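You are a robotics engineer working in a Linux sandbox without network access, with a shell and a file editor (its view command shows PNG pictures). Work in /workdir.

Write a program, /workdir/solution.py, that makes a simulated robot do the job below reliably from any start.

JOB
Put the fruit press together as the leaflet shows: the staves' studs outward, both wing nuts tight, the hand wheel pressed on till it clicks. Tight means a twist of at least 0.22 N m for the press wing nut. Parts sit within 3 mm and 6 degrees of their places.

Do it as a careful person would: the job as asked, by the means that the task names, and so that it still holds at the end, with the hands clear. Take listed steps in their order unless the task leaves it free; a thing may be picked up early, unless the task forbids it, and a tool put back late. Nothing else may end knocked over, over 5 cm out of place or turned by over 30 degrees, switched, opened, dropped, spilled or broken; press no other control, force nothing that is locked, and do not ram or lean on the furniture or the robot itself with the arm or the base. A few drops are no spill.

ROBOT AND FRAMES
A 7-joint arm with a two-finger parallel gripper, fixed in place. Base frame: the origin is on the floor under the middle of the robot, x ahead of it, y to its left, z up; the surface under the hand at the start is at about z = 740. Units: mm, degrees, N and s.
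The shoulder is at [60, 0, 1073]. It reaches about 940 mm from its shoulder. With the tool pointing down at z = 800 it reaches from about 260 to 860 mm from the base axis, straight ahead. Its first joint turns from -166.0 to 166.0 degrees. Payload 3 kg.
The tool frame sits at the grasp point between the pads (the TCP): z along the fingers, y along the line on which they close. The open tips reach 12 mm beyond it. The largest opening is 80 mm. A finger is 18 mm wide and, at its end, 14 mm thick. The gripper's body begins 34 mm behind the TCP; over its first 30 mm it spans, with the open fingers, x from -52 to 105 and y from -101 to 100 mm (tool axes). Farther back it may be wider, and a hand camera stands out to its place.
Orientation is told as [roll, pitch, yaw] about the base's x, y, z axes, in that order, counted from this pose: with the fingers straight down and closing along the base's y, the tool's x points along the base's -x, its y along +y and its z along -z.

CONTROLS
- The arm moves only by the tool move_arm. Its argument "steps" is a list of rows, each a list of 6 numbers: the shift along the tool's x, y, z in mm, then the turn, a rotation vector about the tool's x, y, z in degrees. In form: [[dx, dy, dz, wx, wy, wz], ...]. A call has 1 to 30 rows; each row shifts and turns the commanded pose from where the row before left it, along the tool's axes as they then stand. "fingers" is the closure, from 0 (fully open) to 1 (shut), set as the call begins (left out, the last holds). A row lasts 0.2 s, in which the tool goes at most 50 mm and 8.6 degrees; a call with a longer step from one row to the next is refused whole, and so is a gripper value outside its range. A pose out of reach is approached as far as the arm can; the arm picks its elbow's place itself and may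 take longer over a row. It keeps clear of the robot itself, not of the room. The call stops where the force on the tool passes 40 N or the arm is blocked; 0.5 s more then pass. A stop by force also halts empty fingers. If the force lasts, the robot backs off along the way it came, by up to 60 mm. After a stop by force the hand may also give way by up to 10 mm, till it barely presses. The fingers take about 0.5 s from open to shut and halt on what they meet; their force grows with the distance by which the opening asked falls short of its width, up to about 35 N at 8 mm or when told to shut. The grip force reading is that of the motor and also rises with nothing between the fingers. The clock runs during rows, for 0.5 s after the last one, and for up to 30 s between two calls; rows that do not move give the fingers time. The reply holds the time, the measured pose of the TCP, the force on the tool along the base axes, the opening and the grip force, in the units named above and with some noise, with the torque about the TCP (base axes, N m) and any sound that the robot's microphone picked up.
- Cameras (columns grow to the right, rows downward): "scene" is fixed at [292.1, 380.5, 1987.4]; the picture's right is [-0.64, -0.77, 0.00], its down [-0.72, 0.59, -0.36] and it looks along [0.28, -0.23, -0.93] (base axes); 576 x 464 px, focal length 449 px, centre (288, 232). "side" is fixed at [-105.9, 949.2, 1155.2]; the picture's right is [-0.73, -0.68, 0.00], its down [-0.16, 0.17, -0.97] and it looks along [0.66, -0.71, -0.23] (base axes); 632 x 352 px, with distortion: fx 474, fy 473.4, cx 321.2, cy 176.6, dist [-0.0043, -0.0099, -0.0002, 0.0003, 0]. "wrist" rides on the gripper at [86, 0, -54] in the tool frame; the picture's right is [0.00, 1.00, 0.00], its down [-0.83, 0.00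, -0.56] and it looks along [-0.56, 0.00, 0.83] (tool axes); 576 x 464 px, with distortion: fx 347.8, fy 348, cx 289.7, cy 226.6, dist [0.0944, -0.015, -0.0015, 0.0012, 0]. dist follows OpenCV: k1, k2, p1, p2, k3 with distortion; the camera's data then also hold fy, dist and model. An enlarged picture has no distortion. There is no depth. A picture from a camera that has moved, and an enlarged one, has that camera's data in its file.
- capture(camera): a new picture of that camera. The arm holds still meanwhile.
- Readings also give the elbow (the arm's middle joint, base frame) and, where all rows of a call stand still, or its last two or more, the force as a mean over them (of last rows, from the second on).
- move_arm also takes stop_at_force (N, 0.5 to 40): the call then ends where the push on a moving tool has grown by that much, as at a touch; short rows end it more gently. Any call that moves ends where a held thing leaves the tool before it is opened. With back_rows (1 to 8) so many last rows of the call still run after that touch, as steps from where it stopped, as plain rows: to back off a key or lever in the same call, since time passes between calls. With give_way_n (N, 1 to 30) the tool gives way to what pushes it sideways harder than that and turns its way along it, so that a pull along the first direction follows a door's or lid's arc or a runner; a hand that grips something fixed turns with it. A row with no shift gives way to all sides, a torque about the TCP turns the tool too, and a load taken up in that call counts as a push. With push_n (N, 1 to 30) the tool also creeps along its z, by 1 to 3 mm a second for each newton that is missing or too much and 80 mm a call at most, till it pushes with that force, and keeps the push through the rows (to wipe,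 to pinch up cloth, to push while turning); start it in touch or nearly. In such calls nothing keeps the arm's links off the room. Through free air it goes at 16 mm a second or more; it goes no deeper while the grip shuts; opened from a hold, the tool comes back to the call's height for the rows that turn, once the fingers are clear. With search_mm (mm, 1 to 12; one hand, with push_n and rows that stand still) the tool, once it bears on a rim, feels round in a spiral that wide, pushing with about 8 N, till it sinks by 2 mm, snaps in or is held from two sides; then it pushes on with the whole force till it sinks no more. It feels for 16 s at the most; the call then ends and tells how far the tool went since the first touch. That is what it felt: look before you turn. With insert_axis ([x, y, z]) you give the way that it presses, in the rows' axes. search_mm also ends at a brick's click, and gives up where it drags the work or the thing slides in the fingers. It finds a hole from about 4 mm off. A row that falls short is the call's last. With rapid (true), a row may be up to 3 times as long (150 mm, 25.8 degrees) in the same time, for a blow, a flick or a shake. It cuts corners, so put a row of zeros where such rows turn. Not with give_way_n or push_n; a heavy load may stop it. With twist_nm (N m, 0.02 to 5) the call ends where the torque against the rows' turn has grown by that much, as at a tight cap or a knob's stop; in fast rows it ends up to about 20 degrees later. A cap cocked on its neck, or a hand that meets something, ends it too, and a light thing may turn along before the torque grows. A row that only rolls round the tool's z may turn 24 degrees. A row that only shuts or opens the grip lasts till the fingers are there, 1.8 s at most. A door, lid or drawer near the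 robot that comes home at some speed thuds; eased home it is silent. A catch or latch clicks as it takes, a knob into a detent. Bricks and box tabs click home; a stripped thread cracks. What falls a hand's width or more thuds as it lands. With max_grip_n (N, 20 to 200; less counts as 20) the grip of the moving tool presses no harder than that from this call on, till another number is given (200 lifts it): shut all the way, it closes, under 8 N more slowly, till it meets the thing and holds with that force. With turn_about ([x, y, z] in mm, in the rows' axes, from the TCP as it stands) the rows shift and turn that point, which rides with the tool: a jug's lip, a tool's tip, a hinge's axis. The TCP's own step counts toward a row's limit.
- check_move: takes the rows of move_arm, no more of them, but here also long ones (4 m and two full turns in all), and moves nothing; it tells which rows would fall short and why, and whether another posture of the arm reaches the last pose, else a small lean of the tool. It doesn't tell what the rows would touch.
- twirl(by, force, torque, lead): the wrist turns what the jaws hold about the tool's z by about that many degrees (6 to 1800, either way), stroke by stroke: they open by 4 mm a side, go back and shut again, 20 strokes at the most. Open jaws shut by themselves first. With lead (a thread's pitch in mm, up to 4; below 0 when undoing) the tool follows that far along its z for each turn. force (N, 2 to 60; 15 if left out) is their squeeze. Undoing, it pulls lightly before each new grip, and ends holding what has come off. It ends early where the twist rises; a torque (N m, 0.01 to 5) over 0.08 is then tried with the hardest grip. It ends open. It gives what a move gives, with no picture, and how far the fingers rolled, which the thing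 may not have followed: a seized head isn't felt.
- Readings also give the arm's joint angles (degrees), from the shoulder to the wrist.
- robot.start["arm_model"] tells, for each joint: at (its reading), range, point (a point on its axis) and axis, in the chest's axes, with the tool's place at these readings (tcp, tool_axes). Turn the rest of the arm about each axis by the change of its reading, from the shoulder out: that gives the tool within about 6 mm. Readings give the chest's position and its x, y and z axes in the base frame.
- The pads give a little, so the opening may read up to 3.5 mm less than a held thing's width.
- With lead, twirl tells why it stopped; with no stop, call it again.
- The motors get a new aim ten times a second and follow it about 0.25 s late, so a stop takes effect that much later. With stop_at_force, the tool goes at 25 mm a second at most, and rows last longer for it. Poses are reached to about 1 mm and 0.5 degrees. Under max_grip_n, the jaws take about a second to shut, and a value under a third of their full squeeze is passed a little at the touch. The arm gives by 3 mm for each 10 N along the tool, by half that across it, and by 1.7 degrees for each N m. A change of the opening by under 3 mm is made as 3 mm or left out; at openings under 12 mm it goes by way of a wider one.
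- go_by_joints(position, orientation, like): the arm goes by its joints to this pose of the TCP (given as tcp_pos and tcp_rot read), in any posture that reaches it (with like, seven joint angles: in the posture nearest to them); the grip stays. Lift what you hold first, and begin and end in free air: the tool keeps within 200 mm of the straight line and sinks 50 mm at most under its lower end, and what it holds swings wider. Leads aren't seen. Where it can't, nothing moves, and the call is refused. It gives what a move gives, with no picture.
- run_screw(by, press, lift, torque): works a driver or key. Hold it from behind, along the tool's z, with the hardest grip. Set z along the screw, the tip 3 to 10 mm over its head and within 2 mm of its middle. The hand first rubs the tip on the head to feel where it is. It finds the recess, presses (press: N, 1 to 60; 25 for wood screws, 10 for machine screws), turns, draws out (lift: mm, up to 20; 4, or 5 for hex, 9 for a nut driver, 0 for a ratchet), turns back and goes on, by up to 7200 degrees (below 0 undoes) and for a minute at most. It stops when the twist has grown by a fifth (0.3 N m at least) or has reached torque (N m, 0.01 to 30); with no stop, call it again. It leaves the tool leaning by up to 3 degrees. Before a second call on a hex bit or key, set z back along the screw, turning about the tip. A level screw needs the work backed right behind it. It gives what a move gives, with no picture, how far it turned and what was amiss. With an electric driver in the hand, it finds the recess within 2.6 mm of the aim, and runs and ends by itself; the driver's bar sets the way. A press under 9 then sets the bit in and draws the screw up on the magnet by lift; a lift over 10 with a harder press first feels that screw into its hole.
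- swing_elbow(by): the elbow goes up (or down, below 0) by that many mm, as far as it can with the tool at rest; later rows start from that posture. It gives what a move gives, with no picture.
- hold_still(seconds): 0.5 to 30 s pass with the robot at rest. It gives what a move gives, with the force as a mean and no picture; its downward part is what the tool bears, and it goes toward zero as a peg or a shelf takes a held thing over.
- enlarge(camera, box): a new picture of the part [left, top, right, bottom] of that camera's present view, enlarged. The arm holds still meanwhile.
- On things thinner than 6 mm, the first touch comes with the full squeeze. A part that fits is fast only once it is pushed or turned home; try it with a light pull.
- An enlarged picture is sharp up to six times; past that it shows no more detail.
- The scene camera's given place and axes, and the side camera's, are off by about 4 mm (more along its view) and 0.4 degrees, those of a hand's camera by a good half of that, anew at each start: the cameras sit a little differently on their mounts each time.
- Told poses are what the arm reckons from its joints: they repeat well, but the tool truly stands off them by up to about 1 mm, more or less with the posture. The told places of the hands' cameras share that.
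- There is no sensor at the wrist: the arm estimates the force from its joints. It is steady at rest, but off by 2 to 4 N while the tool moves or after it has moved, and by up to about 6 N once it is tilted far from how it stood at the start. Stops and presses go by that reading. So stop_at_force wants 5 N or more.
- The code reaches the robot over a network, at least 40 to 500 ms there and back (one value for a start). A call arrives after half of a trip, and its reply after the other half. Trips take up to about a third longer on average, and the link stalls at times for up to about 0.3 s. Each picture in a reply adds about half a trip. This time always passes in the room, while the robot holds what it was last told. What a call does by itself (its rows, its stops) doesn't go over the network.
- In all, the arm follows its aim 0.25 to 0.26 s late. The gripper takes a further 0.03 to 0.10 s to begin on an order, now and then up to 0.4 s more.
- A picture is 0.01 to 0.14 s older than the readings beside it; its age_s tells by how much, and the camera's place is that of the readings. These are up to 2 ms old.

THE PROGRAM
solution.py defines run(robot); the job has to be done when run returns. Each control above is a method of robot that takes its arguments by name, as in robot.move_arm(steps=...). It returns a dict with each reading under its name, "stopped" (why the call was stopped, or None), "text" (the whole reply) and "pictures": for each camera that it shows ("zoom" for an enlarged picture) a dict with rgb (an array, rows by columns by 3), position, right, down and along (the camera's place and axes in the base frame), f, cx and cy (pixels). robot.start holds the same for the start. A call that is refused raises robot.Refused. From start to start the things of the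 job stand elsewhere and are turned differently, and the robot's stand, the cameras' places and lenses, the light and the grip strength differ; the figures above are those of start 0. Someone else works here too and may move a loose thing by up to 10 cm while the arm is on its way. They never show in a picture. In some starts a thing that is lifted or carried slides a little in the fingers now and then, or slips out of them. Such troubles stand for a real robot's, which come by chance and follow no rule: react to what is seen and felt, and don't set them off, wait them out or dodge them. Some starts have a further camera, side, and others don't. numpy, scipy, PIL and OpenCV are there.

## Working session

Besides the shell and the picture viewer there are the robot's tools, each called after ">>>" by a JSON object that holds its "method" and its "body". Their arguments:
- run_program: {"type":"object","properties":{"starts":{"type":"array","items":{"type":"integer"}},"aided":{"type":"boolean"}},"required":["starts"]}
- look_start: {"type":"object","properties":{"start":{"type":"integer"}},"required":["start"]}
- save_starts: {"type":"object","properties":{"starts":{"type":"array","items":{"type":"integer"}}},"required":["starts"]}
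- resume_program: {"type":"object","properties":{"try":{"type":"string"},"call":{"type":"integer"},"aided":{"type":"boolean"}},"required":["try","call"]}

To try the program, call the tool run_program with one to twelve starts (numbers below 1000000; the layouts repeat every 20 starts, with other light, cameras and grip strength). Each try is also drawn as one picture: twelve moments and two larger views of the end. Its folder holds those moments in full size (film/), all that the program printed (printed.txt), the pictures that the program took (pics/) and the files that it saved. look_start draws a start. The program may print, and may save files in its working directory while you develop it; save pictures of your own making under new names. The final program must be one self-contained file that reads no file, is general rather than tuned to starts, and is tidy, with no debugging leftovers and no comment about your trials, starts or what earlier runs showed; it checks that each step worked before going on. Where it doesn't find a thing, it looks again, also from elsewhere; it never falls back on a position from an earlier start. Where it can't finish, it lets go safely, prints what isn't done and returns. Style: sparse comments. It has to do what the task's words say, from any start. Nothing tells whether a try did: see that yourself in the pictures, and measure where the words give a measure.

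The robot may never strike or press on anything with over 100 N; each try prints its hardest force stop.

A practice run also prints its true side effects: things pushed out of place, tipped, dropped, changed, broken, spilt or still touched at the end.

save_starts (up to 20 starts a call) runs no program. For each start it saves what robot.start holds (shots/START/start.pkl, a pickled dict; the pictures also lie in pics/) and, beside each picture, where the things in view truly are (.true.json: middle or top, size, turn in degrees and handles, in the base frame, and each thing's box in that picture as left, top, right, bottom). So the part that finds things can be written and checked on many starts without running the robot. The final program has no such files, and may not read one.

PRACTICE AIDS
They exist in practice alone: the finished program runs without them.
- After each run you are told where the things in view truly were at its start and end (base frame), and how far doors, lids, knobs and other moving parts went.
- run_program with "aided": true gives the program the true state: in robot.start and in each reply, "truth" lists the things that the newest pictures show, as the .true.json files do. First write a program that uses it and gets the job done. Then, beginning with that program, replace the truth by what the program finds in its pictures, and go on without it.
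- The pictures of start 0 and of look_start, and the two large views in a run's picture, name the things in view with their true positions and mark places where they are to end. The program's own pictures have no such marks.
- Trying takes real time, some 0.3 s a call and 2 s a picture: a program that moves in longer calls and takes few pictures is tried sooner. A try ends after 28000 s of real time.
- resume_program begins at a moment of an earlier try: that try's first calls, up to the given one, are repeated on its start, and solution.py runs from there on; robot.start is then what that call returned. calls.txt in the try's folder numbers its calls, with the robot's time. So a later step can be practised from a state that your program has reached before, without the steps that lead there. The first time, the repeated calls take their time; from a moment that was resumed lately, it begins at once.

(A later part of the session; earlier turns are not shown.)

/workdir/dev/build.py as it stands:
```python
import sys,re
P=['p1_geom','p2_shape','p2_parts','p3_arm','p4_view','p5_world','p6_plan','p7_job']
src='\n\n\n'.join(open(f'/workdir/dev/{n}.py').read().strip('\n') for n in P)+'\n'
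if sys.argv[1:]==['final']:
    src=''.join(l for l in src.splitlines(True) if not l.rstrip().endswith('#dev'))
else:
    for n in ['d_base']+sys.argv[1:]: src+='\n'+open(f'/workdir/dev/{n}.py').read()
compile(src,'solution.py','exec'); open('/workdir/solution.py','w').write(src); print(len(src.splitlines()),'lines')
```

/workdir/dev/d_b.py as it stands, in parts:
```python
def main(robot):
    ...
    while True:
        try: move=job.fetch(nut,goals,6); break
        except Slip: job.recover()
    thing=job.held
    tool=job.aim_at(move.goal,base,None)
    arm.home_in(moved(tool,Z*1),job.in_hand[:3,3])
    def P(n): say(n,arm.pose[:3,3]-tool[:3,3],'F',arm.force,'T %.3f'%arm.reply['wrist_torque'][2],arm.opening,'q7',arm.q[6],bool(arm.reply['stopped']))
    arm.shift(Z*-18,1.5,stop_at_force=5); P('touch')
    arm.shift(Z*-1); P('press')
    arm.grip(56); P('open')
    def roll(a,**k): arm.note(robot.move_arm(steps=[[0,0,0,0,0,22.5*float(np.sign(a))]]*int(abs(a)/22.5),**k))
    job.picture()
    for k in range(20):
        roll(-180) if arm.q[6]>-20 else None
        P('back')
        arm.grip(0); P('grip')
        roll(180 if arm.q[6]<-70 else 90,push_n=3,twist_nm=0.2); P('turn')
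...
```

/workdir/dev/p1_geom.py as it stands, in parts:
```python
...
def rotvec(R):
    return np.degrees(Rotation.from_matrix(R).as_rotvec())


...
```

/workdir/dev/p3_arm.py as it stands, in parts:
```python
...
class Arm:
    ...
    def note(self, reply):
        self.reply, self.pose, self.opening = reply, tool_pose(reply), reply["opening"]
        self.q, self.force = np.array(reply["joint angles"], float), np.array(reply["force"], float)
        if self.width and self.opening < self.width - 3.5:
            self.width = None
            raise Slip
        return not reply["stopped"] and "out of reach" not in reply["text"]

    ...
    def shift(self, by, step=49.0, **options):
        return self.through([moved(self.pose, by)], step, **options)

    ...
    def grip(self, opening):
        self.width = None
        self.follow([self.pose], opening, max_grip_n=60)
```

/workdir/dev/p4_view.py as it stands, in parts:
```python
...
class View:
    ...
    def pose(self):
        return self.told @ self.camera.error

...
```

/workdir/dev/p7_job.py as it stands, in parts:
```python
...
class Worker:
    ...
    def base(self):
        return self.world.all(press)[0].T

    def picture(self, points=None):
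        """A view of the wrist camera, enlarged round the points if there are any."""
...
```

>>> {"method": "resume_program", "body": {"try": "011_start0", "call": 120, "aided": true}}

```text
start 0: the program ran to its end; ended at 411 s after 100 calls; force stops 0; side effects: none; picture: runs/016_start0/film.png
truly, at the start (base frame, mm): stave ring middle [495.0, -81.0, 751.0], turned 162.0 degrees; basket stave middle [549.0, 504.0, 750.0], turned 173.0 degrees; basket stave middle [685.0, 609.0, 746.0], turned -154.0 degrees; basket stave middle [585.0, 426.0, 770.0], turned 102.0 degrees; basket stave middle [527.0, 342.0, 749.0], turned -59.0 degrees; basket stave middle [679.0, 274.0, 798.0], turned 30.0 degrees; basket stave middle [824.0, 187.0, 750.0], turned -58.0 degrees; basket stave middle [504.0, 122.0, 746.0], turned 173.0 degrees; basket stave middle [428.0, 316.0, 746.0], turned -25.0 degrees; basket hoop middle [774.0, -138.0, 749.0], turned 165.0 degrees; press yoke middle [812.0, 383.0, 789.0], turned -91.0 degrees; post sleeve middle [715.0, 435.0, 810.0], turned -90.0 degrees; post sleeve middle [715.0, 335.0, 810.0], turned -90.0 degrees; press wing nut middle [572.0, -377.0, 749.0], turned 149.0 degrees; press wing nut middle [537.0, -300.0, 749.0], turned 32.0 degrees; hand wheel middle [805.0, -337.0, 755.0], turned 32.0 degrees
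truly, at the end (base frame, mm): stave ring middle [495.0, -81.0, 751.0], turned 162.0 degrees; basket stave middle [549.0, 504.0, 750.0], turned 173.0 degrees; basket stave middle [685.0, 609.0, 746.0], turned -154.0 degrees; basket stave middle [585.0, 426.0, 770.0], turned 102.0 degrees; basket stave middle [527.0, 342.0, 749.0], turned -59.0 degrees; basket stave middle [679.0, 274.0, 798.0], turned 30.0 degrees; basket stave middle [824.0, 187.0, 750.0], turned -58.0 degrees; basket stave middle [504.0, 122.0, 746.0], turned 173.0 degrees; basket stave middle [428.0, 316.0, 746.0], turned -25.0 degrees; basket hoop middle [774.0, -138.0, 749.0], turned 165.0 degrees; press yoke middle [690.0, 101.0, 940.0], turned -90.0 degrees; post sleeve middle [690.0, -11.0, 855.0], turned -111.0 degrees; post sleeve middle [689.0, 213.0, 855.0], turned -127.0 degrees; press wing nut middle [572.0, -377.0, 749.0], turned 149.0 degrees; press wing nut middle [690.0, -12.0, 950.0], turned -137.0 degrees; hand wheel middle [690.0, 101.0, 986.0], turned 90.0 degrees
```

```bash
cd /workdir; grep -v "truth\|refit\| open \| back " runs/016_start0/log.txt | cut -c1-200 | head -90
```

```text
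250 c123 p1 MOVE wing nut [ 536.5 -301.4  749. ] cost 12.2 w 43 G [ 0.   9.5 17.7] [ 0.  -0.8 -0.6] z [-0.3  0.5 -0.8] -> [ 529.  -243.9  743.4] [0.3 0.3 0.9]
260 c128 p2 down [-0.1  0.3 -0.2] [-1.1  2.1 -3.5] False
262 c129 p2 gripped 42.70 43 35.20 [-1.1  2.  -3.5]
269 c133 p3 in hand wing nut 0.59 [-0.7 -0.3  1.6] [ 0.2 -1.5  0.5]
273 c135 p3 lower 1.43 [-2.6  2.  -2.3] True
278 c139 p4 LOST wing nut [ 529.  -243.6  752.4]
286 c145 p7 MOVE wing nut [ 519.1 -248.   752.4] cost 4.7 w 43 G [ 0.   0.  25.5] [ 0.  0. -1.] z [-0. -0. -1.] -> [689.9 -12.6 948.2] [0. 0. 1.]
294 c150 p8 down [ 1.1 -0.2  0.1] [-1.1  1.7  0.4] False
296 c151 p8 gripped 42.70 43 35.30 [-2.3 -0.2 -0.4]
302 c155 p9 in hand wing nut 0.80 [-0.5 -0.6  0.4] [1.2 0.5 0.1]
302 c155 p9 target press 0.66 [0.1 0.5 0.1] [0. 0. 0.]
304 c156 p9 home [-0.3 -0.4 -1.7] 0.17
304 c157 p9 home [ 0.1  0.4 -1.6] 0.17
308 c159 p9 touch [ 0.2 -0.7 -8.7] F [-4.   0.8 -1.4] T 0.050 42.70 q7 -45.30 True
309 c160 p9 press [ 0.2 -0.7 -8.8] F [-4.3 -1.4  0.2] T 0.080 42.70 q7 -45.30 False
312 c163 p10 grip [ 0.7 -0.1 -9.6] F [ 1.1 -1.1 -0.9] T 0.110 42.70 q7 -45.10 False
314 c164 p10 turn [  0.7  -0.5 -10. ] F [ 0.  -2.2  1.6] T 0.170 42.70 q7 41.00 False
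320 c167 p10 grip [ -0.2   0.4 -12.7] F [-1.8 -0.5 -2.5] T 0.210 42.70 q7 -131.50 False
323 c168 p10 turn [  1.4  -1.  -13.6] F [ 1.  -0.3  2.9] T 0.030 42.70 q7 41.20 False
328 c171 p10 grip [ -0.3   0.6 -16.7] F [-1.6  0.7 -1.9] T 0.230 42.70 q7 -131.40 False
331 c172 p10 turn [  1.3  -1.  -17.8] F [ 0.9 -1.1  4.6] T 0.100 42.70 q7 41.10 False
337 c175 p10 grip [ -0.2   0.6 -20.8] F [-2.2  0.2 -3.3] T 0.020 43.70 q7 -131.20 False
341 c176 p10 turn [  1.5  -0.8 -21.9] F [ 3.6 -3.4  2.4] T -0.010 43.70 q7 41.30 False
347 c179 p10 grip [  0.    0.5 -24.9] F [-1.  -0.4 -0.1] T 0.050 43.00 q7 -131.40 False
350 c180 p10 turn [  1.2  -0.9 -25.8] F [-0.7 -3.   3.9] T 0.210 43.00 q7 41.30 False
356 c183 p10 grip [ -0.2   0.6 -29.2] F [-2.2  2.1 -0.9] T 0.130 42.50 q7 -131.00 False
358 c184 p10    TEXT move_arm stopped in row 5: the torque grew by the amount asked; the commanded pose is now the measured one
358 c184 p10 turn [ -5.1 -12.5 -30.6] F [-25.7 -21.1   3.1] T 0.240 29.50 q7 -52.30 True
360 c185 p10    TEXT move_arm stopped in row 3: the torque grew by the amount asked; the commanded pose is now the measured one
360 c185 p10 tight [-15.3 -18.4 -32.5] F [-7.   0.9  1.5] T 0.210 5.00 q7 -47.10 True
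361 c186 p10 still [-15.3 -18.4 -32.5] F [-7.5  0.5  1.9] T 0.250 5.00 q7 -47.10 False
365 c187 p10 tight [-19.  -14.7 -33. ] F [-19.2   8.    1.8] T 0.400 5.50 q7 -18.80 False
367 c188 p10 still [-18.9 -14.7 -33. ] F [-19.3   7.9   1.7] T 0.380 5.50 q7 -18.70 False
370 c191 p11 CHECKPOINT 191
376 c194 p12 MOVE hand wheel [ 804.9 -339.   755.1] cost 2.0 w 24.60 G [-0.  -2.4 23.4] [-0.  -0.3 -0.9] z [ 0.2 -0.3 -0.9] -> [689.9  99.4 971. ] [0. 0. 1.]
383 c199 p13 down [ 0.1 -0.2 -0.5] [-2.5 -0.1 -1.1] False
384 c200 p13 gripped 24.50 24.60 35.30 [-2.7 -0.3 -0.1]
392 c204 p14 in hand hand wheel 0.53 [-1.3 -0.3  1.4] [ 1.  -1.5  0.2]
392 c204 p14 target yoke 0.62 [-0.4  1.1 -0.4] [0.  0.  0.3]
394 c205 p14 home [ 1.1  0.3 -2. ] 0.40
395 c206 p14 home [ 0.3 -0.6 -0.6] 0.40
399 c208 p14 lower 6.89 [-1.   2.7 -1. ] True
399 c208 p14 touch [-0.   0.2  0.9] F [-1.   2.7 -1. ] T -0.130 24.50 q7 -153.10 True
400 c209 p14 push [-0.   0.2  0.9] F [-1.1  2.4  0.8] T -0.150 24.50 q7 -153.10 False
401 c210 p14 push [0.4 0.3 0.9] F [-2.1  3.3  4.2] T -0.150 24.50 q7 -152.90 False
402 c211 p14 push [0.2 0.2 0.8] F [-0.1  2.9  5.9] T -0.130 24.50 q7 -153.00 False
403 c212 p14 push [0.7 0.3 0.6] F [-2.   2.5 11.2] T -0.180 24.50 q7 -153.10 False
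404 c213 p14 push [-0.1  0.3  0.2] F [-0.8  2.4 11.7] T -0.080 24.50 q7 -153.00 False
405 c214 p14 push [ 0.2  0.4 -0.1] F [-0.4  0.5 14.2] T -0.050 24.50 q7 -152.70 False
406 c215 p14    TEXT move_arm heard: snap
406 c215 p14 push [ 0.3  0.3 -1.1] F [-0.3  0.7 15. ] T -0.010 24.70 q7 -152.80 False
407 c216 p14 push [ 0.6  0.3 -1.1] F [-2.2  1.2 18.6] T 0.010 24.70 q7 -152.80 False
408 c217 p14 up [ 0.2  0.1 -1.1] F [0.  1.3 3.8] T 0.030 24.70 q7 -152.90 False
411 c220 p15 END 409.63
```

```bash
cd /workdir; python3 - <<'E'
s=open('/workdir/dev/d_b.py').read()
a=s.index("    arm.shift(Z*-1); P('press')")
s=s[:a]+'''    T0=arm.pose; level=job.base[2,3]+192.7+15.5+12
    def stroke(a,step,wait,opening,dz,**k):
        n=int(round(abs(a)/step)); return arm.note(robot.move_arm(steps=[[0]*6]*wait+[[0,0,dz/n,0,0,a/n]]*n,fingers=1-opening/80,**k))
    arm.width=None
    first=float(np.clip(100-arm.q[6],0,180)); stroke(first,22.5,0,0,1.0); P('first %d'%first)
    for k in range(20):
        stroke(-180,22.5,2,54,arm.pose[2,3]-level)
        ok=stroke(180,22.5 if k<6 else 6.5,3,0,0.6,twist_nm=0.2); P('turn')
        if not ok: break
    arm.note(robot.hold_still(seconds=0.6)); P('still'); R0=arm.pose
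    stroke(-3,3,0,0,0); P('ease')
    stroke(0.01,0.01,3,54,0); P('open'); stroke(-180,22.5,0,54,0) if arm.q[6]>0 else None; P('back'); stroke(0.01,0.01,3,0,0); P('shut'); R0=arm.pose
    for k in range(30):
        stroke(2 if k<12 else 5,2.5,0,0,0); P('a=%.1f'%rotvec(R0[:3,:3].T@arm.pose[:3,:3])[2])
        if 'heard' in arm.reply['text'] and k>3: break
    arm.grip(56); job.picture(); arm.shift(Z*50)
'''
open('/workdir/dev/d_b.py','w').write(s)
E
python3 dev/build.py d_b
```

```text
1534 lines
```

>>> {"method": "resume_program", "body": {"try": "011_start0", "call": 120, "aided": true}}

```text
start 0: the program ran to its end; ended at 299 s after 32 calls; force stops 0; side effects: press nut is still touched; picture: runs/017_start0/film.png
truly, at the start (base frame, mm): stave ring middle [495.0, -81.0, 751.0], turned 162.0 degrees; basket stave middle [549.0, 504.0, 750.0], turned 173.0 degrees; basket stave middle [685.0, 609.0, 746.0], turned -154.0 degrees; basket stave middle [585.0, 426.0, 770.0], turned 102.0 degrees; basket stave middle [527.0, 342.0, 749.0], turned -59.0 degrees; basket stave middle [679.0, 274.0, 798.0], turned 30.0 degrees; basket stave middle [824.0, 187.0, 750.0], turned -58.0 degrees; basket stave middle [504.0, 122.0, 746.0], turned 173.0 degrees; basket stave middle [428.0, 316.0, 746.0], turned -25.0 degrees; basket hoop middle [774.0, -138.0, 749.0], turned 165.0 degrees; press yoke middle [812.0, 383.0, 789.0], turned -91.0 degrees; post sleeve middle [715.0, 435.0, 810.0], turned -90.0 degrees; post sleeve middle [715.0, 335.0, 810.0], turned -90.0 degrees; press wing nut middle [572.0, -377.0, 749.0], turned 149.0 degrees; press wing nut middle [537.0, -300.0, 749.0], turned 32.0 degrees; hand wheel middle [805.0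, -337.0, 755.0], turned 32.0 degrees
truly, at the end (base frame, mm): stave ring middle [495.0, -81.0, 751.0], turned 162.0 degrees; basket stave middle [549.0, 504.0, 750.0], turned 173.0 degrees; basket stave middle [685.0, 609.0, 746.0], turned -154.0 degrees; basket stave middle [585.0, 426.0, 770.0], turned 102.0 degrees; basket stave middle [527.0, 342.0, 749.0], turned -59.0 degrees; basket stave middle [679.0, 274.0, 798.0], turned 30.0 degrees; basket stave middle [824.0, 187.0, 750.0], turned -58.0 degrees; basket stave middle [504.0, 122.0, 746.0], turned 173.0 degrees; basket stave middle [428.0, 316.0, 746.0], turned -25.0 degrees; basket hoop middle [774.0, -138.0, 749.0], turned 165.0 degrees; press yoke middle [690.0, 101.0, 940.0], turned -90.0 degrees; post sleeve middle [690.0, -11.0, 855.0], turned -111.0 degrees; post sleeve middle [689.0, 213.0, 855.0], turned -127.0 degrees; press wing nut middle [572.0, -377.0, 749.0], turned 149.0 degrees; press wing nut middle [690.0, -12.0, 953.0], turned 136.0 degrees; hand wheel middle [805.0, -337.0, 755.0], turned 32.0 degrees
EXC ev.calls+=1; Dev.clock=d.get('clock',Dev.clock)
           ~~~~~~~~~~~~^^
Refused: row 1 steps farther than a row can; nothing moved
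```

```bash
cd /workdir; sed -n '/ touch /,$p' runs/017_start0/log.txt | cut -c1-130 | head -70
```

```text
298 c151 p6 touch [ 0.2 -0.8 -8.5] F [-2.7 -0.5 -1.2] T 0.140 42.70 q7 -45.70 True
298 c151 p6 EXC Traceback (most recent call last):
  File "solution.py", line 1500, in run
    try: main(robot)
         ~~~~^^^^^^^
  File "solution.py", line 1523, in main
    first=float(np.clip(100-arm.q[6],0,180)); stroke(first,22.5,0,0,1.0); P('first %d'%first)
                                              ~~~~~~^^^^^^^^^^^^^^^^^^^^
  File "solution.py", line 1521, in stroke
    n=int(round(abs(a)/step)); return arm.note(robot.move_arm(steps=[[0]*6]*wait+[[0,0,dz/n,0,0,a/n]]*n,fingers=1-opening/80,**k))
                                               ~~~~~~~~~~~~~~^^^^^^^^^^^^^^^^^^^^^^^^^^^^^^^^^^^^^^^^^^^^^^^^^^^^^^^^^^^^^^^^^^^^
  File "solution.py", line 1485, in g
    d=f(**k); Dev.calls+=1; Dev.clock=d.get('clock',Dev.clock)
           ~~~~~~~~~~~~^^
Refused: row 1 steps farther than a row can; nothing moved

298 c151 p6 END 105.34
```

```bash
cd /workdir; sed -i 's/n=int(round(abs(a)\/step))/n=int(np.ceil(abs(a)\/step))/' dev/d_b.py; sed -i 's/\[\[0,0,dz\/n,0,0,a\/n\]\]/[[0,0,float(dz\/n),0,0,float(a\/n)]]/; s/stroke(-180,22.5,2,54,arm.pose\[2,3\]-level)/stroke(-180,22.5,2,54,0); arm.shift(Z*(level-arm.pose[2,3])) if abs(level-arm.pose[2,3])>1 else 0/' dev/d_b.py; python3 dev/build.py d_b
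```

```text
1534 lines
```

>>> {"method": "resume_program", "body": {"try": "011_start0", "call": 120, "aided": true}}

```text
start 0: the program ran to its end; ended at 353 s after 56 calls; force stops 0; side effects: none; picture: runs/018_start0/film.png
truly, at the start (base frame, mm): stave ring middle [495.0, -81.0, 751.0], turned 162.0 degrees; basket stave middle [549.0, 504.0, 750.0], turned 173.0 degrees; basket stave middle [685.0, 609.0, 746.0], turned -154.0 degrees; basket stave middle [585.0, 426.0, 770.0], turned 102.0 degrees; basket stave middle [527.0, 342.0, 749.0], turned -59.0 degrees; basket stave middle [679.0, 274.0, 798.0], turned 30.0 degrees; basket stave middle [824.0, 187.0, 750.0], turned -58.0 degrees; basket stave middle [504.0, 122.0, 746.0], turned 173.0 degrees; basket stave middle [428.0, 316.0, 746.0], turned -25.0 degrees; basket hoop middle [774.0, -138.0, 749.0], turned 165.0 degrees; press yoke middle [812.0, 383.0, 789.0], turned -91.0 degrees; post sleeve middle [715.0, 435.0, 810.0], turned -90.0 degrees; post sleeve middle [715.0, 335.0, 810.0], turned -90.0 degrees; press wing nut middle [572.0, -377.0, 749.0], turned 149.0 degrees; press wing nut middle [537.0, -300.0, 749.0], turned 32.0 degrees; hand wheel middle [805.0, -337.0, 755.0], turned 32.0 degrees
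truly, at the end (base frame, mm): stave ring middle [495.0, -81.0, 751.0], turned 162.0 degrees; basket stave middle [549.0, 504.0, 750.0], turned 173.0 degrees; basket stave middle [685.0, 609.0, 746.0], turned -154.0 degrees; basket stave middle [585.0, 426.0, 770.0], turned 102.0 degrees; basket stave middle [527.0, 342.0, 749.0], turned -59.0 degrees; basket stave middle [679.0, 274.0, 798.0], turned 30.0 degrees; basket stave middle [824.0, 187.0, 750.0], turned -58.0 degrees; basket stave middle [504.0, 122.0, 746.0], turned 173.0 degrees; basket stave middle [428.0, 316.0, 746.0], turned -25.0 degrees; basket hoop middle [774.0, -138.0, 749.0], turned 165.0 degrees; press yoke middle [690.0, 101.0, 940.0], turned -90.0 degrees; post sleeve middle [690.0, -11.0, 855.0], turned -111.0 degrees; post sleeve middle [689.0, 213.0, 855.0], turned -127.0 degrees; press wing nut middle [572.0, -377.0, 749.0], turned 149.0 degrees; press wing nut middle [690.0, -12.0, 949.0], turned -11.0 degrees; hand wheel middle [805.0, -337.0, 755.0], turned 32.0 degrees
EXC **k); Dev.calls+=1; Dev.clock=d.get('clock',Dev.clock)
           ~~~~~~~~~~~~^^
Refused: the rows must be a list of 1 to 30 entries
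```

```bash
cd /workdir; sed -n '/ touch /,$p' runs/018_start0/log.txt | cut -c1-130 | head -70
```

```text
306 c157 p9 touch [ 0.3 -0.7 -8.4] F [-1.3 -1.8 -3. ] T -0.060 42.70 q7 -45.30 True
308 c158 p9 first 145 [ 0.9  1.1 -8.8] F [ 0.6  1.8 -3.2] T 0.140 42.70 q7 94.30 False
316 c161 p9 turn [  0.9  -0.  -15.2] F [ 2.4 -0.2 -3.7] T 0.170 42.70 q7 94.60 False
323 c164 p9 turn [  0.8  -0.1 -15.2] F [ 0.2  0.  -1.5] T 0.040 42.70 q7 94.40 False
329 c166 p9 turn [  0.8   0.2 -15.3] F [ 1.6  0.3 -2.6] T 0.060 42.70 q7 94.60 False
336 c169 p9 turn [  0.8   0.1 -14.9] F [2.7 1.4 0.5] T 0.070 42.70 q7 94.50 False
342 c171 p9 turn [  0.8  -0.4 -16.4] F [ 0.3  0.3 -1.3] T 0.120 42.70 q7 94.40 False
350 c174 p9 turn [  0.9   0.1 -14.7] F [-0.8  0.3 -1.7] T 0.060 42.70 q7 94.60 False
353 c175 p9 EXC Traceback (most recent call last):
  File "solution.py", line 1500, in run
    try: main(robot)
         ~~~~^^^^^^^
  File "solution.py", line 1526, in main
    ok=stroke(180,22.5 if k<6 else 6.5,3,0,0.6,twist_nm=0.2); P('turn')
  File "solution.py", line 1521, in stroke
    n=int(np.ceil(abs(a)/step)); return arm.note(robot.move_arm(steps=[[0]*6]*wait+[[0,0,float(dz/n),0,0,float(a/n)]]*n,fingers=1-
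                                                 ~~~~~~~~~~~~~~^^^^^^^^^^^^^^^^^^^^^^^^^^^^^^^^^^^^^^^^^^^^^^^^^^^^^^^^^^^^^^^^^^^
  File "solution.py", line 1485, in g
    d=f(**k); Dev.calls+=1; Dev.clock=d.get('clock',Dev.clock)
           ~~~~~~~~~~~~^^
Refused: the rows must be a list of 1 to 30 entries

353 c175 p9 END 285.28
```

```bash
cd /workdir; ls runs | tail -3; sed -i 's/22.5 if k<6 else 6.5/22.5 if k<8 else 7/' dev/d_b.py; tail -16 dev/d_b.py | cut -c1-220; python3 dev/build.py d_b
```

```text
016_start0
017_start0
018_start0
    T0=arm.pose; level=job.base[2,3]+192.7+15.5+12
    def stroke(a,step,wait,opening,dz,**k):
        n=int(np.ceil(abs(a)/step)); return arm.note(robot.move_arm(steps=[[0]*6]*wait+[[0,0,float(dz/n),0,0,float(a/n)]]*n,fingers=1-opening/80,**k))
    arm.width=None
    first=float(np.clip(100-arm.q[6],0,180)); stroke(first,22.5,0,0,1.0); P('first %d'%first)
    for k in range(20):
        stroke(-180,22.5,2,54,0); arm.shift(Z*(level-arm.pose[2,3])) if abs(level-arm.pose[2,3])>1 else 0
        ok=stroke(180,22.5 if k<8 else 7,3,0,0.6,twist_nm=0.2); P('turn')
        if not ok: break
    arm.note(robot.hold_still(seconds=0.6)); P('still'); R0=arm.pose
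    stroke(-3,3,0,0,0); P('ease')
    stroke(0.01,0.01,3,54,0); P('open'); stroke(-180,22.5,0,54,0) if arm.q[6]>0 else None; P('back'); stroke(0.01,0.01,3,0,0); P('shut'); R0=arm.pose
    for k in range(30):
        stroke(2 if k<12 else 5,2.5,0,0,0); P('a=%.1f'%rotvec(R0[:3,:3].T@arm.pose[:3,:3])[2])
        if 'heard' in arm.reply['text'] and k>3: break
    arm.grip(56); job.picture(); arm.shift(Z*50)
1534 lines
```

>>> {"method": "resume_program", "body": {"try": "011_start0", "call": 120, "aided": true}}

```text
start 0: the program ran to its end; ended at 381 s after 86 calls; force stops 0; side effects: none; picture: runs/019_start0/film.png
truly, at the start (base frame, mm): stave ring middle [495.0, -81.0, 751.0], turned 162.0 degrees; basket stave middle [549.0, 504.0, 750.0], turned 173.0 degrees; basket stave middle [685.0, 609.0, 746.0], turned -154.0 degrees; basket stave middle [585.0, 426.0, 770.0], turned 102.0 degrees; basket stave middle [527.0, 342.0, 749.0], turned -59.0 degrees; basket stave middle [679.0, 274.0, 798.0], turned 30.0 degrees; basket stave middle [824.0, 187.0, 750.0], turned -58.0 degrees; basket stave middle [504.0, 122.0, 746.0], turned 173.0 degrees; basket stave middle [428.0, 316.0, 746.0], turned -25.0 degrees; basket hoop middle [774.0, -138.0, 749.0], turned 165.0 degrees; press yoke middle [812.0, 383.0, 789.0], turned -91.0 degrees; post sleeve middle [715.0, 435.0, 810.0], turned -90.0 degrees; post sleeve middle [715.0, 335.0, 810.0], turned -90.0 degrees; press wing nut middle [572.0, -377.0, 749.0], turned 149.0 degrees; press wing nut middle [537.0, -300.0, 749.0], turned 32.0 degrees; hand wheel middle [805.0, -337.0, 755.0], turned 32.0 degrees
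truly, at the end (base frame, mm): stave ring middle [495.0, -81.0, 751.0], turned 162.0 degrees; basket stave middle [549.0, 504.0, 750.0], turned 173.0 degrees; basket stave middle [685.0, 609.0, 746.0], turned -154.0 degrees; basket stave middle [585.0, 426.0, 770.0], turned 102.0 degrees; basket stave middle [527.0, 342.0, 749.0], turned -59.0 degrees; basket stave middle [679.0, 274.0, 798.0], turned 30.0 degrees; basket stave middle [824.0, 187.0, 750.0], turned -58.0 degrees; basket stave middle [504.0, 122.0, 746.0], turned 173.0 degrees; basket stave middle [428.0, 316.0, 746.0], turned -25.0 degrees; basket hoop middle [774.0, -138.0, 749.0], turned 165.0 degrees; press yoke middle [690.0, 101.0, 940.0], turned -90.0 degrees; post sleeve middle [690.0, -11.0, 855.0], turned -111.0 degrees; post sleeve middle [689.0, 213.0, 855.0], turned -127.0 degrees; press wing nut middle [572.0, -377.0, 749.0], turned 149.0 degrees; press wing nut middle [690.0, -12.0, 950.0], turned -48.0 degrees; hand wheel middle [805.0, -337.0, 755.0], turned 32.0 degrees
```

```bash
cd /workdir; sed -n '/ touch /,$p' runs/019_start0/log.txt | cut -c1-120 | head -70
```

```text
306 c157 p9 touch [ 0.4 -0.7 -8.5] F [-1.8 -0.9  1.5] T 0.020 42.70 q7 -46.00 True
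308 c158 p9 first 146 [ 1.4  1.5 -9. ] F [ 1.9  3.8 -4.3] T 0.110 42.70 q7 94.30 False
316 c161 p9 turn [  1.1   0.5 -16. ] F [ 1.3  0.  -3.6] T 0.170 42.70 q7 94.50 False
322 c163 p9 turn [  1.2   1.1 -16.3] F [ 2.7  1.2 -1.6] T 0.140 42.70 q7 94.60 False
329 c166 p9 turn [  1.1   0.3 -15.1] F [ 2.   2.5 -1.9] T -0.070 42.70 q7 94.60 False
336 c168 p9    TEXT move_arm stopped in row 9: the torque grew by the amount asked; the commanded pose is now the measur
336 c168 p9 turn [  1.3   0.1 -15.3] F [-1.4  0.6 -1.7] T 0.120 42.70 q7 23.10 True
337 c169 p9 still [  1.3   0.1 -15.3] F [-2.1  1.  -2.2] T 0.100 42.70 q7 23.10 False
338 c170 p9 ease [  1.3   0.1 -15.3] F [-1.5  1.1 -3.4] T -0.030 42.70 q7 20.50 False
340 c171 p9 open [  1.3   0.1 -15.3] F [-1.6  1.1 -3.3] T 0.010 53.50 q7 20.50 False
342 c172 p9 back [  0.8   0.8 -15.9] F [-1.6  1.1 -2.4] T 0.030 53.50 q7 -152.00 False
344 c173 p9 shut [  0.8   0.3 -15.5] F [-0.7  2.6 -2.3] T 0.080 42.70 q7 -151.80 False
345 c174 p9 a=1.8 [  0.8   0.3 -15.5] F [-1.7  1.8 -2.2] T 0.040 42.70 q7 -150.00 False
346 c175 p9 a=3.7 [  0.8   0.3 -15.5] F [-3.3  2.6 -2.2] T 0.060 42.70 q7 -148.10 False
347 c176 p9 a=6.0 [  0.8   0.3 -15.6] F [-2.9  2.5 -1.3] T 0.170 42.70 q7 -146.00 False
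348 c177 p9 a=7.7 [  0.8   0.4 -15.5] F [-2.1  1.9 -0.3] T 0.110 42.70 q7 -144.40 False
349 c178 p9 a=10.1 [  0.8   0.4 -15.5] F [-0.6  0.4 -1.6] T 0.140 42.70 q7 -142.20 False
350 c179 p9 a=11.9 [  0.8   0.3 -15.6] F [ 0.5  0.2 -3.4] T 0.100 42.70 q7 -140.50 False
351 c180 p9 a=13.7 [  0.8   0.3 -15.6] F [ 0.8  1.4 -3.1] T 0.170 42.70 q7 -138.80 False
352 c181 p9 a=16.0 [  0.8   0.3 -15.6] F [-1.7  0.7 -1.1] T 0.150 42.70 q7 -136.60 False
353 c182 p9 a=17.8 [  0.9   0.3 -15.6] F [-0.9  2.2 -0.1] T 0.140 42.70 q7 -134.90 False
354 c183 p9 a=19.9 [  0.9   0.3 -15.6] F [-1.6  2.3  0.7] T 0.120 42.70 q7 -132.90 False
355 c184 p9 a=21.9 [  0.9   0.3 -15.6] F [-3.   2.1 -0.3] T 0.040 42.70 q7 -131.00 False
356 c185 p9 a=23.7 [  0.9   0.3 -15.6] F [-2.5  2.1 -1.4] T 0.030 42.70 q7 -129.10 False
357 c186 p9 a=28.8 [  0.9   0.3 -15.6] F [-2.7  1.6 -1.2] T 0.090 42.70 q7 -124.20 False
358 c187 p9 a=34.0 [  0.9   0.3 -15.6] F [-3.6  0.6 -0.9] T 0.040 42.70 q7 -119.50 False
359 c188 p9 a=38.9 [  0.9   0.3 -15.6] F [-1.3 -0.6 -0.2] T 0.200 42.70 q7 -114.70 False
360 c189 p9 a=43.9 [  0.9   0.4 -15.7] F [-1.   1.2 -2.3] T 0.160 42.70 q7 -109.90 False
361 c190 p9 a=48.8 [  0.8   0.4 -15.7] F [-1.4  0.1 -2.7] T 0.150 42.70 q7 -105.10 False
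362 c191 p9 a=53.8 [  0.9   0.4 -15.7] F [-3.2  0.3 -2.4] T 0.070 42.70 q7 -100.50 False
364 c192 p9 a=58.9 [  0.9   0.4 -15.7] F [-3.1  2.2 -1.7] T 0.080 42.70 q7 -95.70 False
365 c193 p9 a=63.9 [  0.9   0.4 -15.7] F [-2.8  1.1 -2.5] T -0.030 42.70 q7 -90.90 False
366 c194 p9 a=68.9 [  0.9   0.4 -15.7] F [-1.5  0.2 -2.3] T 0.040 42.70 q7 -86.10 False
367 c195 p9 a=73.9 [  0.9   0.4 -15.7] F [-3.8  0.  -1.3] T -0.050 42.70 q7 -81.10 False
368 c196 p9 a=79.0 [  0.9   0.4 -15.8] F [-1.7 -0.4 -2.9] T 0.110 42.70 q7 -76.40 False
369 c197 p9 a=84.0 [  1.    0.4 -15.8] F [-2.1  1.3 -1.3] T 0.140 42.70 q7 -71.60 False
370 c198 p9 a=88.7 [  1.    0.4 -15.8] F [-4.1  0.9 -2.4] T -0.020 42.70 q7 -67.10 False
372 c199 p9 a=94.0 [  1.    0.4 -15.8] F [-3.1  1.9 -1.9] T 0.150 42.70 q7 -61.90 False
374 c200 p9 a=98.9 [  1.    0.4 -15.8] F [-2.3  2.  -4.1] T 0.030 42.50 q7 -57.40 False
375 c201 p9 a=103.8 [  1.    0.4 -15.7] F [-4.6  1.8 -4.3] T -0.030 42.50 q7 -52.50 False
376 c202 p9 a=108.9 [  1.    0.4 -15.7] F [-1.1  0.  -4.4] T -0.100 42.70 q7 -47.60 False
377 c203 p9 a=114.0 [  1.    0.3 -15.8] F [-4.5  0.5 -5. ] T 0.060 42.70 q7 -42.70 False
380 c206 p10 END 357.95
```

```bash
cd /workdir; ls; ls dev; wc -l dev/*.py; cat dev/build.py; cat dev/p1_geom.py
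```

```text
dev
pics
runs
shots
solution.py
start0
arm0.py
build.py
d_a.py
d_b.py
d_base.py
ed.py
lib.py
lib0.py
meas1.py
meas2.py
meas3.py
meas4.py
measure.py
mont.py
p1_geom.py
p2_parts.py
p2_shape.py
p3_arm.py
p4_view.py
p5_world.py
p6_plan.py
p7_job.py
pp.py
t_collect.py
t_touch.py
util.py
    74 dev/arm0.py
     8 dev/build.py
     8 dev/d_a.py
    30 dev/d_b.py
    40 dev/d_base.py
     8 dev/ed.py
    30 dev/lib.py
    35 dev/lib0.py
    32 dev/meas1.py
    52 dev/meas2.py
    31 dev/meas3.py
    20 dev/meas4.py
    71 dev/measure.py
    11 dev/mont.py
    86 dev/p1_geom.py
    47 dev/p2_parts.py
   133 dev/p2_shape.py
   137 dev/p3_arm.py
   253 dev/p4_view.py
   145 dev/p5_world.py
   346 dev/p6_plan.py
   313 dev/p7_job.py
     6 dev/pp.py
    44 dev/t_collect.py
    24 dev/t_touch.py
    14 dev/util.py
  1998 total
import sys,re
P=['p1_geom','p2_shape','p2_parts','p3_arm','p4_view','p5_world','p6_plan','p7_job']
src='\n\n\n'.join(open(f'/workdir/dev/{n}.py').read().strip('\n') for n in P)+'\n'
if sys.argv[1:]==['final']:
    src=''.join(l for l in src.splitlines(True) if not l.rstrip().endswith('#dev'))
else:
    for n in ['d_base']+sys.argv[1:]: src+='\n'+open(f'/workdir/dev/{n}.py').read()
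compile(src,'solution.py','exec'); open('/workdir/solution.py','w').write(src); print(len(src.splitlines()),'lines')
import itertools

import cv2
import numpy as np
from scipy import ndimage
from scipy.spatial import ConvexHull, cKDTree
from scipy.spatial.transform import Rotation

X, Y, Z = np.eye(3)
DOWN = np.diag([-1.0, 1.0, -1.0])


# ---------------------------------------------------------------- geometry

def rot(vector):
    return Rotation.from_rotvec(np.radians(vector)).as_matrix()


def rotvec(R):
    return np.degrees(Rotation.from_matrix(R).as_rotvec())


def pose(p=(0, 0, 0), R=np.eye(3)):
    T = np.eye(4)
    T[:3, :3], T[:3, 3] = R, p
    return T


def turn(vector):
    return pose(R=rot(vector))


def flat(x, y, z, yaw):
    return pose((x, y, z), rot(Z * yaw))


def inv(T):
    return pose(-T[:3, :3].T @ T[:3, 3], T[:3, :3].T)


def apply(T, points):
    return np.asarray(points, float) @ T[:3, :3].T + T[:3, 3]


def moved(T, shift):
    return pose(T[:3, 3] + shift, T[:3, :3])


def norm(v):
    return np.linalg.norm(v, axis=-1)


def unit(v):
    return v / np.maximum(norm(v), 1e-9)[..., None]


def heading(v):
    return np.degrees(np.arctan2(v[1], v[0]))


def toward(angle):
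    return np.array([np.cos(np.radians(angle)), np.sin(np.radians(angle)), 0.0])


def wrap(angle, period=360.0):
    return (angle + period / 2) % period - period / 2


def angle_between(a, b):
    return np.degrees(np.arccos(np.clip(unit(a) @ unit(b), -1, 1)))


def align(a, b):
    """The smallest rotation that takes direction a to direction b."""
    return rot(unit(np.cross(a, b)) * angle_between(a, b))


def gap(A, B):
    return norm(A[:3, 3] - B[:3, 3]), norm(rotvec(A[:3, :3].T @ B[:3, :3]))


def line(A, B, step=40.0, swing=8.0):
    """Poses after A, up to B."""
    w = rotvec(B[:3, :3] @ A[:3, :3].T)
    n = int(max(1, np.ceil(norm(B[:3, 3] - A[:3, 3]) / step), np.ceil(norm(w) / swing)))
    return [pose(A[:3, 3] + (B[:3, 3] - A[:3, 3]) * k / n, rot(w * k / n) @ A[:3, :3]) for k in range(1, n + 1)]
```

```bash
cd /workdir; cat dev/p2_shape.py dev/p2_parts.py
```

```text
# ---------------------------------------------------------------- shapes

def block(x, y, z):
    """Corners of a box; a single number is a half width."""
    spans = [(-s, s) if np.isscalar(s) else s for s in (x, y, z)]
    return np.array(list(itertools.product(*spans)), float)


def circle(r, z, n=24, at=(0, 0)):
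    a = np.arange(n) * 2 * np.pi / n
    return np.column_stack([at[0] + r * np.cos(a), at[1] + r * np.sin(a), np.full(n, float(z))])


def lathe(profile, n=24, at=(0, 0)):
    return np.vstack([circle(r, z, n, at) for r, z in profile])


def stack(profile):
    """Corners of a box with bevels, from (half x, half y, z) levels."""
    return np.vstack([block(x, y, (z,)) for x, y, z in profile])


def around(corners, n):
    return [corners @ rot(Z * 360 * k / n).T for k in range(n)]


def wall(profile, n=8):
    """The n straight pieces of a closed wall with a (distance, z) profile and a corner on x."""
    half = np.pi / n
    piece = np.array([(a, s * a * np.tan(half), z) for a, z in profile for s in (-1, 1)])
    return around(piece @ rot(Z * 180 / n).T, n)


def within(solids, points, depth=0.0):
    inside = np.zeros(len(points), bool)
    for solid in solids:
        inside |= solid.depth(points) > depth
    return inside


class Solid:
    def __init__(self, corners):
        self.corners = np.array(corners, float)
        self.mesh = ConvexHull(self.corners)
        self.planes = self.mesh.equations[np.unique(self.mesh.equations.round(4), axis=0, return_index=True)[1]]
        self.centre = (self.corners.min(0) + self.corners.max(0)) / 2
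        self.radius = norm(self.corners - self.centre).max()

    def depth(self, points):
        return -(points @ self.planes[:, :3].T + self.planes[:, 3]).max(-1)

    def bare_edges(self, step, others):
        """Points on the edges that the other solids leave bare, each with its tangent and its two faces' normals."""
        normals, rows = self.mesh.equations[:, :3], []
        for face, neighbours in enumerate(self.mesh.neighbors):
            for k, other in enumerate(neighbours):
                if face < other and normals[face] @ normals[other] < 0.9999:
                    a, b = self.corners[np.delete(self.mesh.simplices[face], k)]
                    n = max(1, round(norm(b - a) / step))
                    rows += [(a + (b - a) * (i + 0.5) / n, unit(b - a), normals[face], normals[other]) for i in range(n)]
        p, _, n1, n2 = np.array(rows).transpose(1, 0, 2)
        bend = (n1 * n2).sum(1)[:, None]
        in1, in2 = unit(n1 * bend - n2), unit(n2 * bend - n1)
        buried = within(others, p + 0.2 * (n1 + in1)) & within(others, p + 0.2 * (n2 + in2))
        for n, inward in ((n1, in1), (n2, in2)):
            buried |= within(others, p - 0.2 * inward - 0.07 * n) & ~within(others, p - 0.2 * inward + 0.07 * n)
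        return [row for row, hidden in zip(rows, buried) if not hidden]

    def skin(self, step):
        points = []
        for face in self.corners[self.mesh.simplices]:
            a, b, c = np.roll(face, -np.argmin(norm(np.roll(face, 1, 0) - np.roll(face, -1, 0))), 0)
            far = np.linspace(b, c, int(norm(c - b) / step) + 2)
            points.append(np.linspace(a, far, int(norm(far - a).max() / step) + 2).reshape(-1, 3))
        return np.vstack(points)

    def grazed(self, points, eye):
        ray = eye - points
        along = np.clip(((self.centre - points) * ray).sum(1) / (ray * ray).sum(1), 0, 1)
        return norm(points + along[:, None] * ray - self.centre) < self.radius

    def hides(self, points, eye):
        hidden = self.grazed(points, eye)
        if hidden.any():
            height = points[hidden] @ self.planes[:, :3].T + self.planes[:, 3] + 0.05
            rate = (eye - points[hidden]) @ self.planes[:, :3].T + 1e-9
            cut = -height / rate
            hidden[hidden] = np.where(rate < 0, cut, 0).max(1, initial=0) < np.minimum(np.where(rate > 0, cut, 1).min(1), 1)
        return hidden


class Shape:
    """A rigid body of convex solids, with points along its edges and along level circles (marks).

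    The solids have the colour named by tint, the plain ones have any other."""

    def __init__(self, solids, plain=(), marks=(), tint=None, step=3.0):
        self.tint = tint
        self.tinted = [Solid(s) for s in solids]
        self.solids = self.tinted + [Solid(s) for s in plain]
        corners = np.vstack([s.corners for s in self.solids])
        self.hull = Solid(corners[ConvexHull(corners).vertices])
        self.centre, self.radius = self.hull.centre, self.hull.radius
        rows = [row for solid in self.solids for row in solid.bare_edges(step, [s for s in self.solids if s is not solid])]
        for r, z, at, up in marks:
            rows += [(c, unit(np.cross(Z, c - (*at, z))), Z * up, Z * up) for c in circle(r, z, max(12, round(6.3 * r / step)), at)]
        self.points, self.tangents, self.n1, self.n2 = np.array(rows).transpose(1, 0, 2)
        bend = (self.n1 * self.n2).sum(1)
        self.sharp = (bend < 0.9) | (bend > 0.99999)
        self.coloured = within(self.tinted, self.points, -0.01) & (bend < 0.99999) & bool(tint)
        grain = max(4.0, step)
        skin = np.vstack([corners, self.points] + [s.skin(grain) for s in self.solids])
        self.cloud = skin[np.unique((skin / grain).round(), axis=0, return_index=True)[1]]

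    def hides(self, T, points, eye, solids=None):
        back = inv(T)
        points, eye = apply(back, points), apply(back, eye)
        hidden = np.zeros(len(points), bool)
        if self.hull.grazed(points, eye).any():
            for solid in solids or self.solids:
                hidden |= solid.hides(points, eye)
        return hidden

    def seen(self, T, eye):
        """Indices of the edge points that show from the eye."""
        ray = apply(inv(T), eye) - self.points
        f1, f2 = (ray * self.n1).sum(1) > 0, (ray * self.n2).sum(1) > 0
        index = np.flatnonzero((f1 ^ f2) | (f1 & f2 & self.sharp))
        return index[~self.hides(T, apply(T, self.points[index]), eye)]


# ---------------------------------------------------------------- the parts (origin under the middle, z up)

POSTS = [(0, -112), (0, 112)]
POST_TOP, TRAY, SLOT_RADIUS = 208.3, 40.0, 57.2
O = (0, 0)

PRESS = Shape(
    [lathe([(88, 32), (88, 38.5)], 32), *wall([(82.8, 38), (87.8, 38), (87.8, 49.4), (82.8, 49.4)], 32),
     *[lathe([(14.2, 11), (14.2, 50.3)], at=at) for at in POSTS], *around(block(7, (86, 100), (30, 44)), 2),
     block((-121, -85), 4.5, (22, 38))],
    [block(95, 135, (0, 11.3)), lathe([(52.7, 38), (52.7, 44.2), (49.6, 48.9)], 8),
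     *[lathe([(4, 50), (4, POST_TOP - 1), (3, POST_TOP)], 16, at) for at in POSTS]],
    [(5, 12.3, (x, y), 1) for x in (-80.5, 80.5) for y in (-121, 121)], "red", 4)

_wedge = np.array([rot(Z * 22.5) @ (a, -w, z) for w, z in ((18.2, 0), (18.2, 20), (19.2, 22)) for a in (52.45, 62)])
RING = Shape(wall([(48.75, 0), (52.45, 0), (52.45, 20), (51.55, 22), (48.75, 22)])
             + wall([(62, 0), (65.6, 0), (65.6, 22), (63, 22), (62, 20)])
             + around(np.vstack([_wedge, _wedge * (1, -1, 1), [(67.1, 0, 0), (67.1, 0, 22)]]), 8))
STAVE = Shape([stack([(16.5, 4.5, 0), (18, 4.5, 1.7), (18, 4.5, 95.3), (15.2, 1.6, 100)])],
              [block(4.8, (4, 9), (70, 77.5))], tint="wood", step=2)
HOOP = Shape(wall([(62.5, 0), (66.3, 0), (66.3, 18), (62.5, 18)]) + around(block((69, 96), 3.8, (0, 18)), 2))
SLEEVE = Shape([lathe([(11, 0), (11, 125)])], marks=[(5, 125, O, 1)], tint="black")
YOKE = Shape([block(126, 13, (27, 42)), lathe([(16, 20), (16, 48.6)])],
             [lathe([(47, 0), (47, 12)], 32), lathe([(6, 10), (6, 76.5)], 12), lathe([(8.7, 76), (8.7, 80.5)], 16),
              stack([(4.5, 4.5, 80), (4.5, 4.5, 96.5), (3.4, 3.4, 98.6)])],
             [(4.5, 42, (x, 0), 1) for x in (-112, 112)], "red")
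_wing = np.array([(x, y, z) for x, z in ((7, 2), (21.5, 11.3), (21.5, 22), (15.8, 24.8), (7, 12.1)) for y in (-2.5, 2.5)])
NUT = Shape([lathe([(9, 0), (9, 12)]), *around(_wing, 2)], marks=[(4.3, 12, O, 1), (4.3, 0, O, -1)], tint="brass", step=1.5)
WHEEL = Shape([*wall([(35.8, 0), (44.8, 0), (44.8, 7.5), (35.8, 7.5)], 24), *around(block((10, 38), 3, (0, 6)), 4),
               stack([(12.3, 12.3, 0), (12.3, 12.3, 26.5), (9.5, 9.5, 30)])], tint="black")

_pocket = around(block((6, 11.6), 25.3, (7, 28.3)), 2) + around(block(11.6, (19.6, 25.3), (7, 28.3)), 2)
RACK = Shape([block((-173, 25), 119.5, (0, 8))] + [p + (x, 56.9 * k, 0) for p in _pocket for x in (-125, -65) for k in (-1.5, -0.5, 0.5, 1.5)],
             tint="brown", step=5)
LEAFLET = Shape([np.array([(x, y, z) for x, z in ((0, 0), (160, 263), (165, 260), (5, 0)) for y in (-205, 205)])], tint="paper", step=10)
BASKET = Shape([stack([(102, 152, 0), (120, 170, 138)])], tint="wicker", step=10)


def hand(opening):
    """The gripper's solids in the tool frame; the fingers come first."""
    g = opening / 2
    finger = np.vstack([block(9, (g, g + 14), (12, -8)), block(10.5, (g, g + 27), (-36,))])
    camera = np.array([(x, y, z) for x, z in ((105, -44), (92, -46), (70, -60), (30, -95), (30, -112), (108, -112)) for y in (-14, 14)])
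    return around(finger, 2) + [stack([(19, 102, -34), (19, 102, -64), (30, 104, -100), (32, 104, -132)]), camera,
                                block((-52, 0), 17, (-112, -43)), lathe([(55, -130), (66, -145), (66, -265)], 12)]
```

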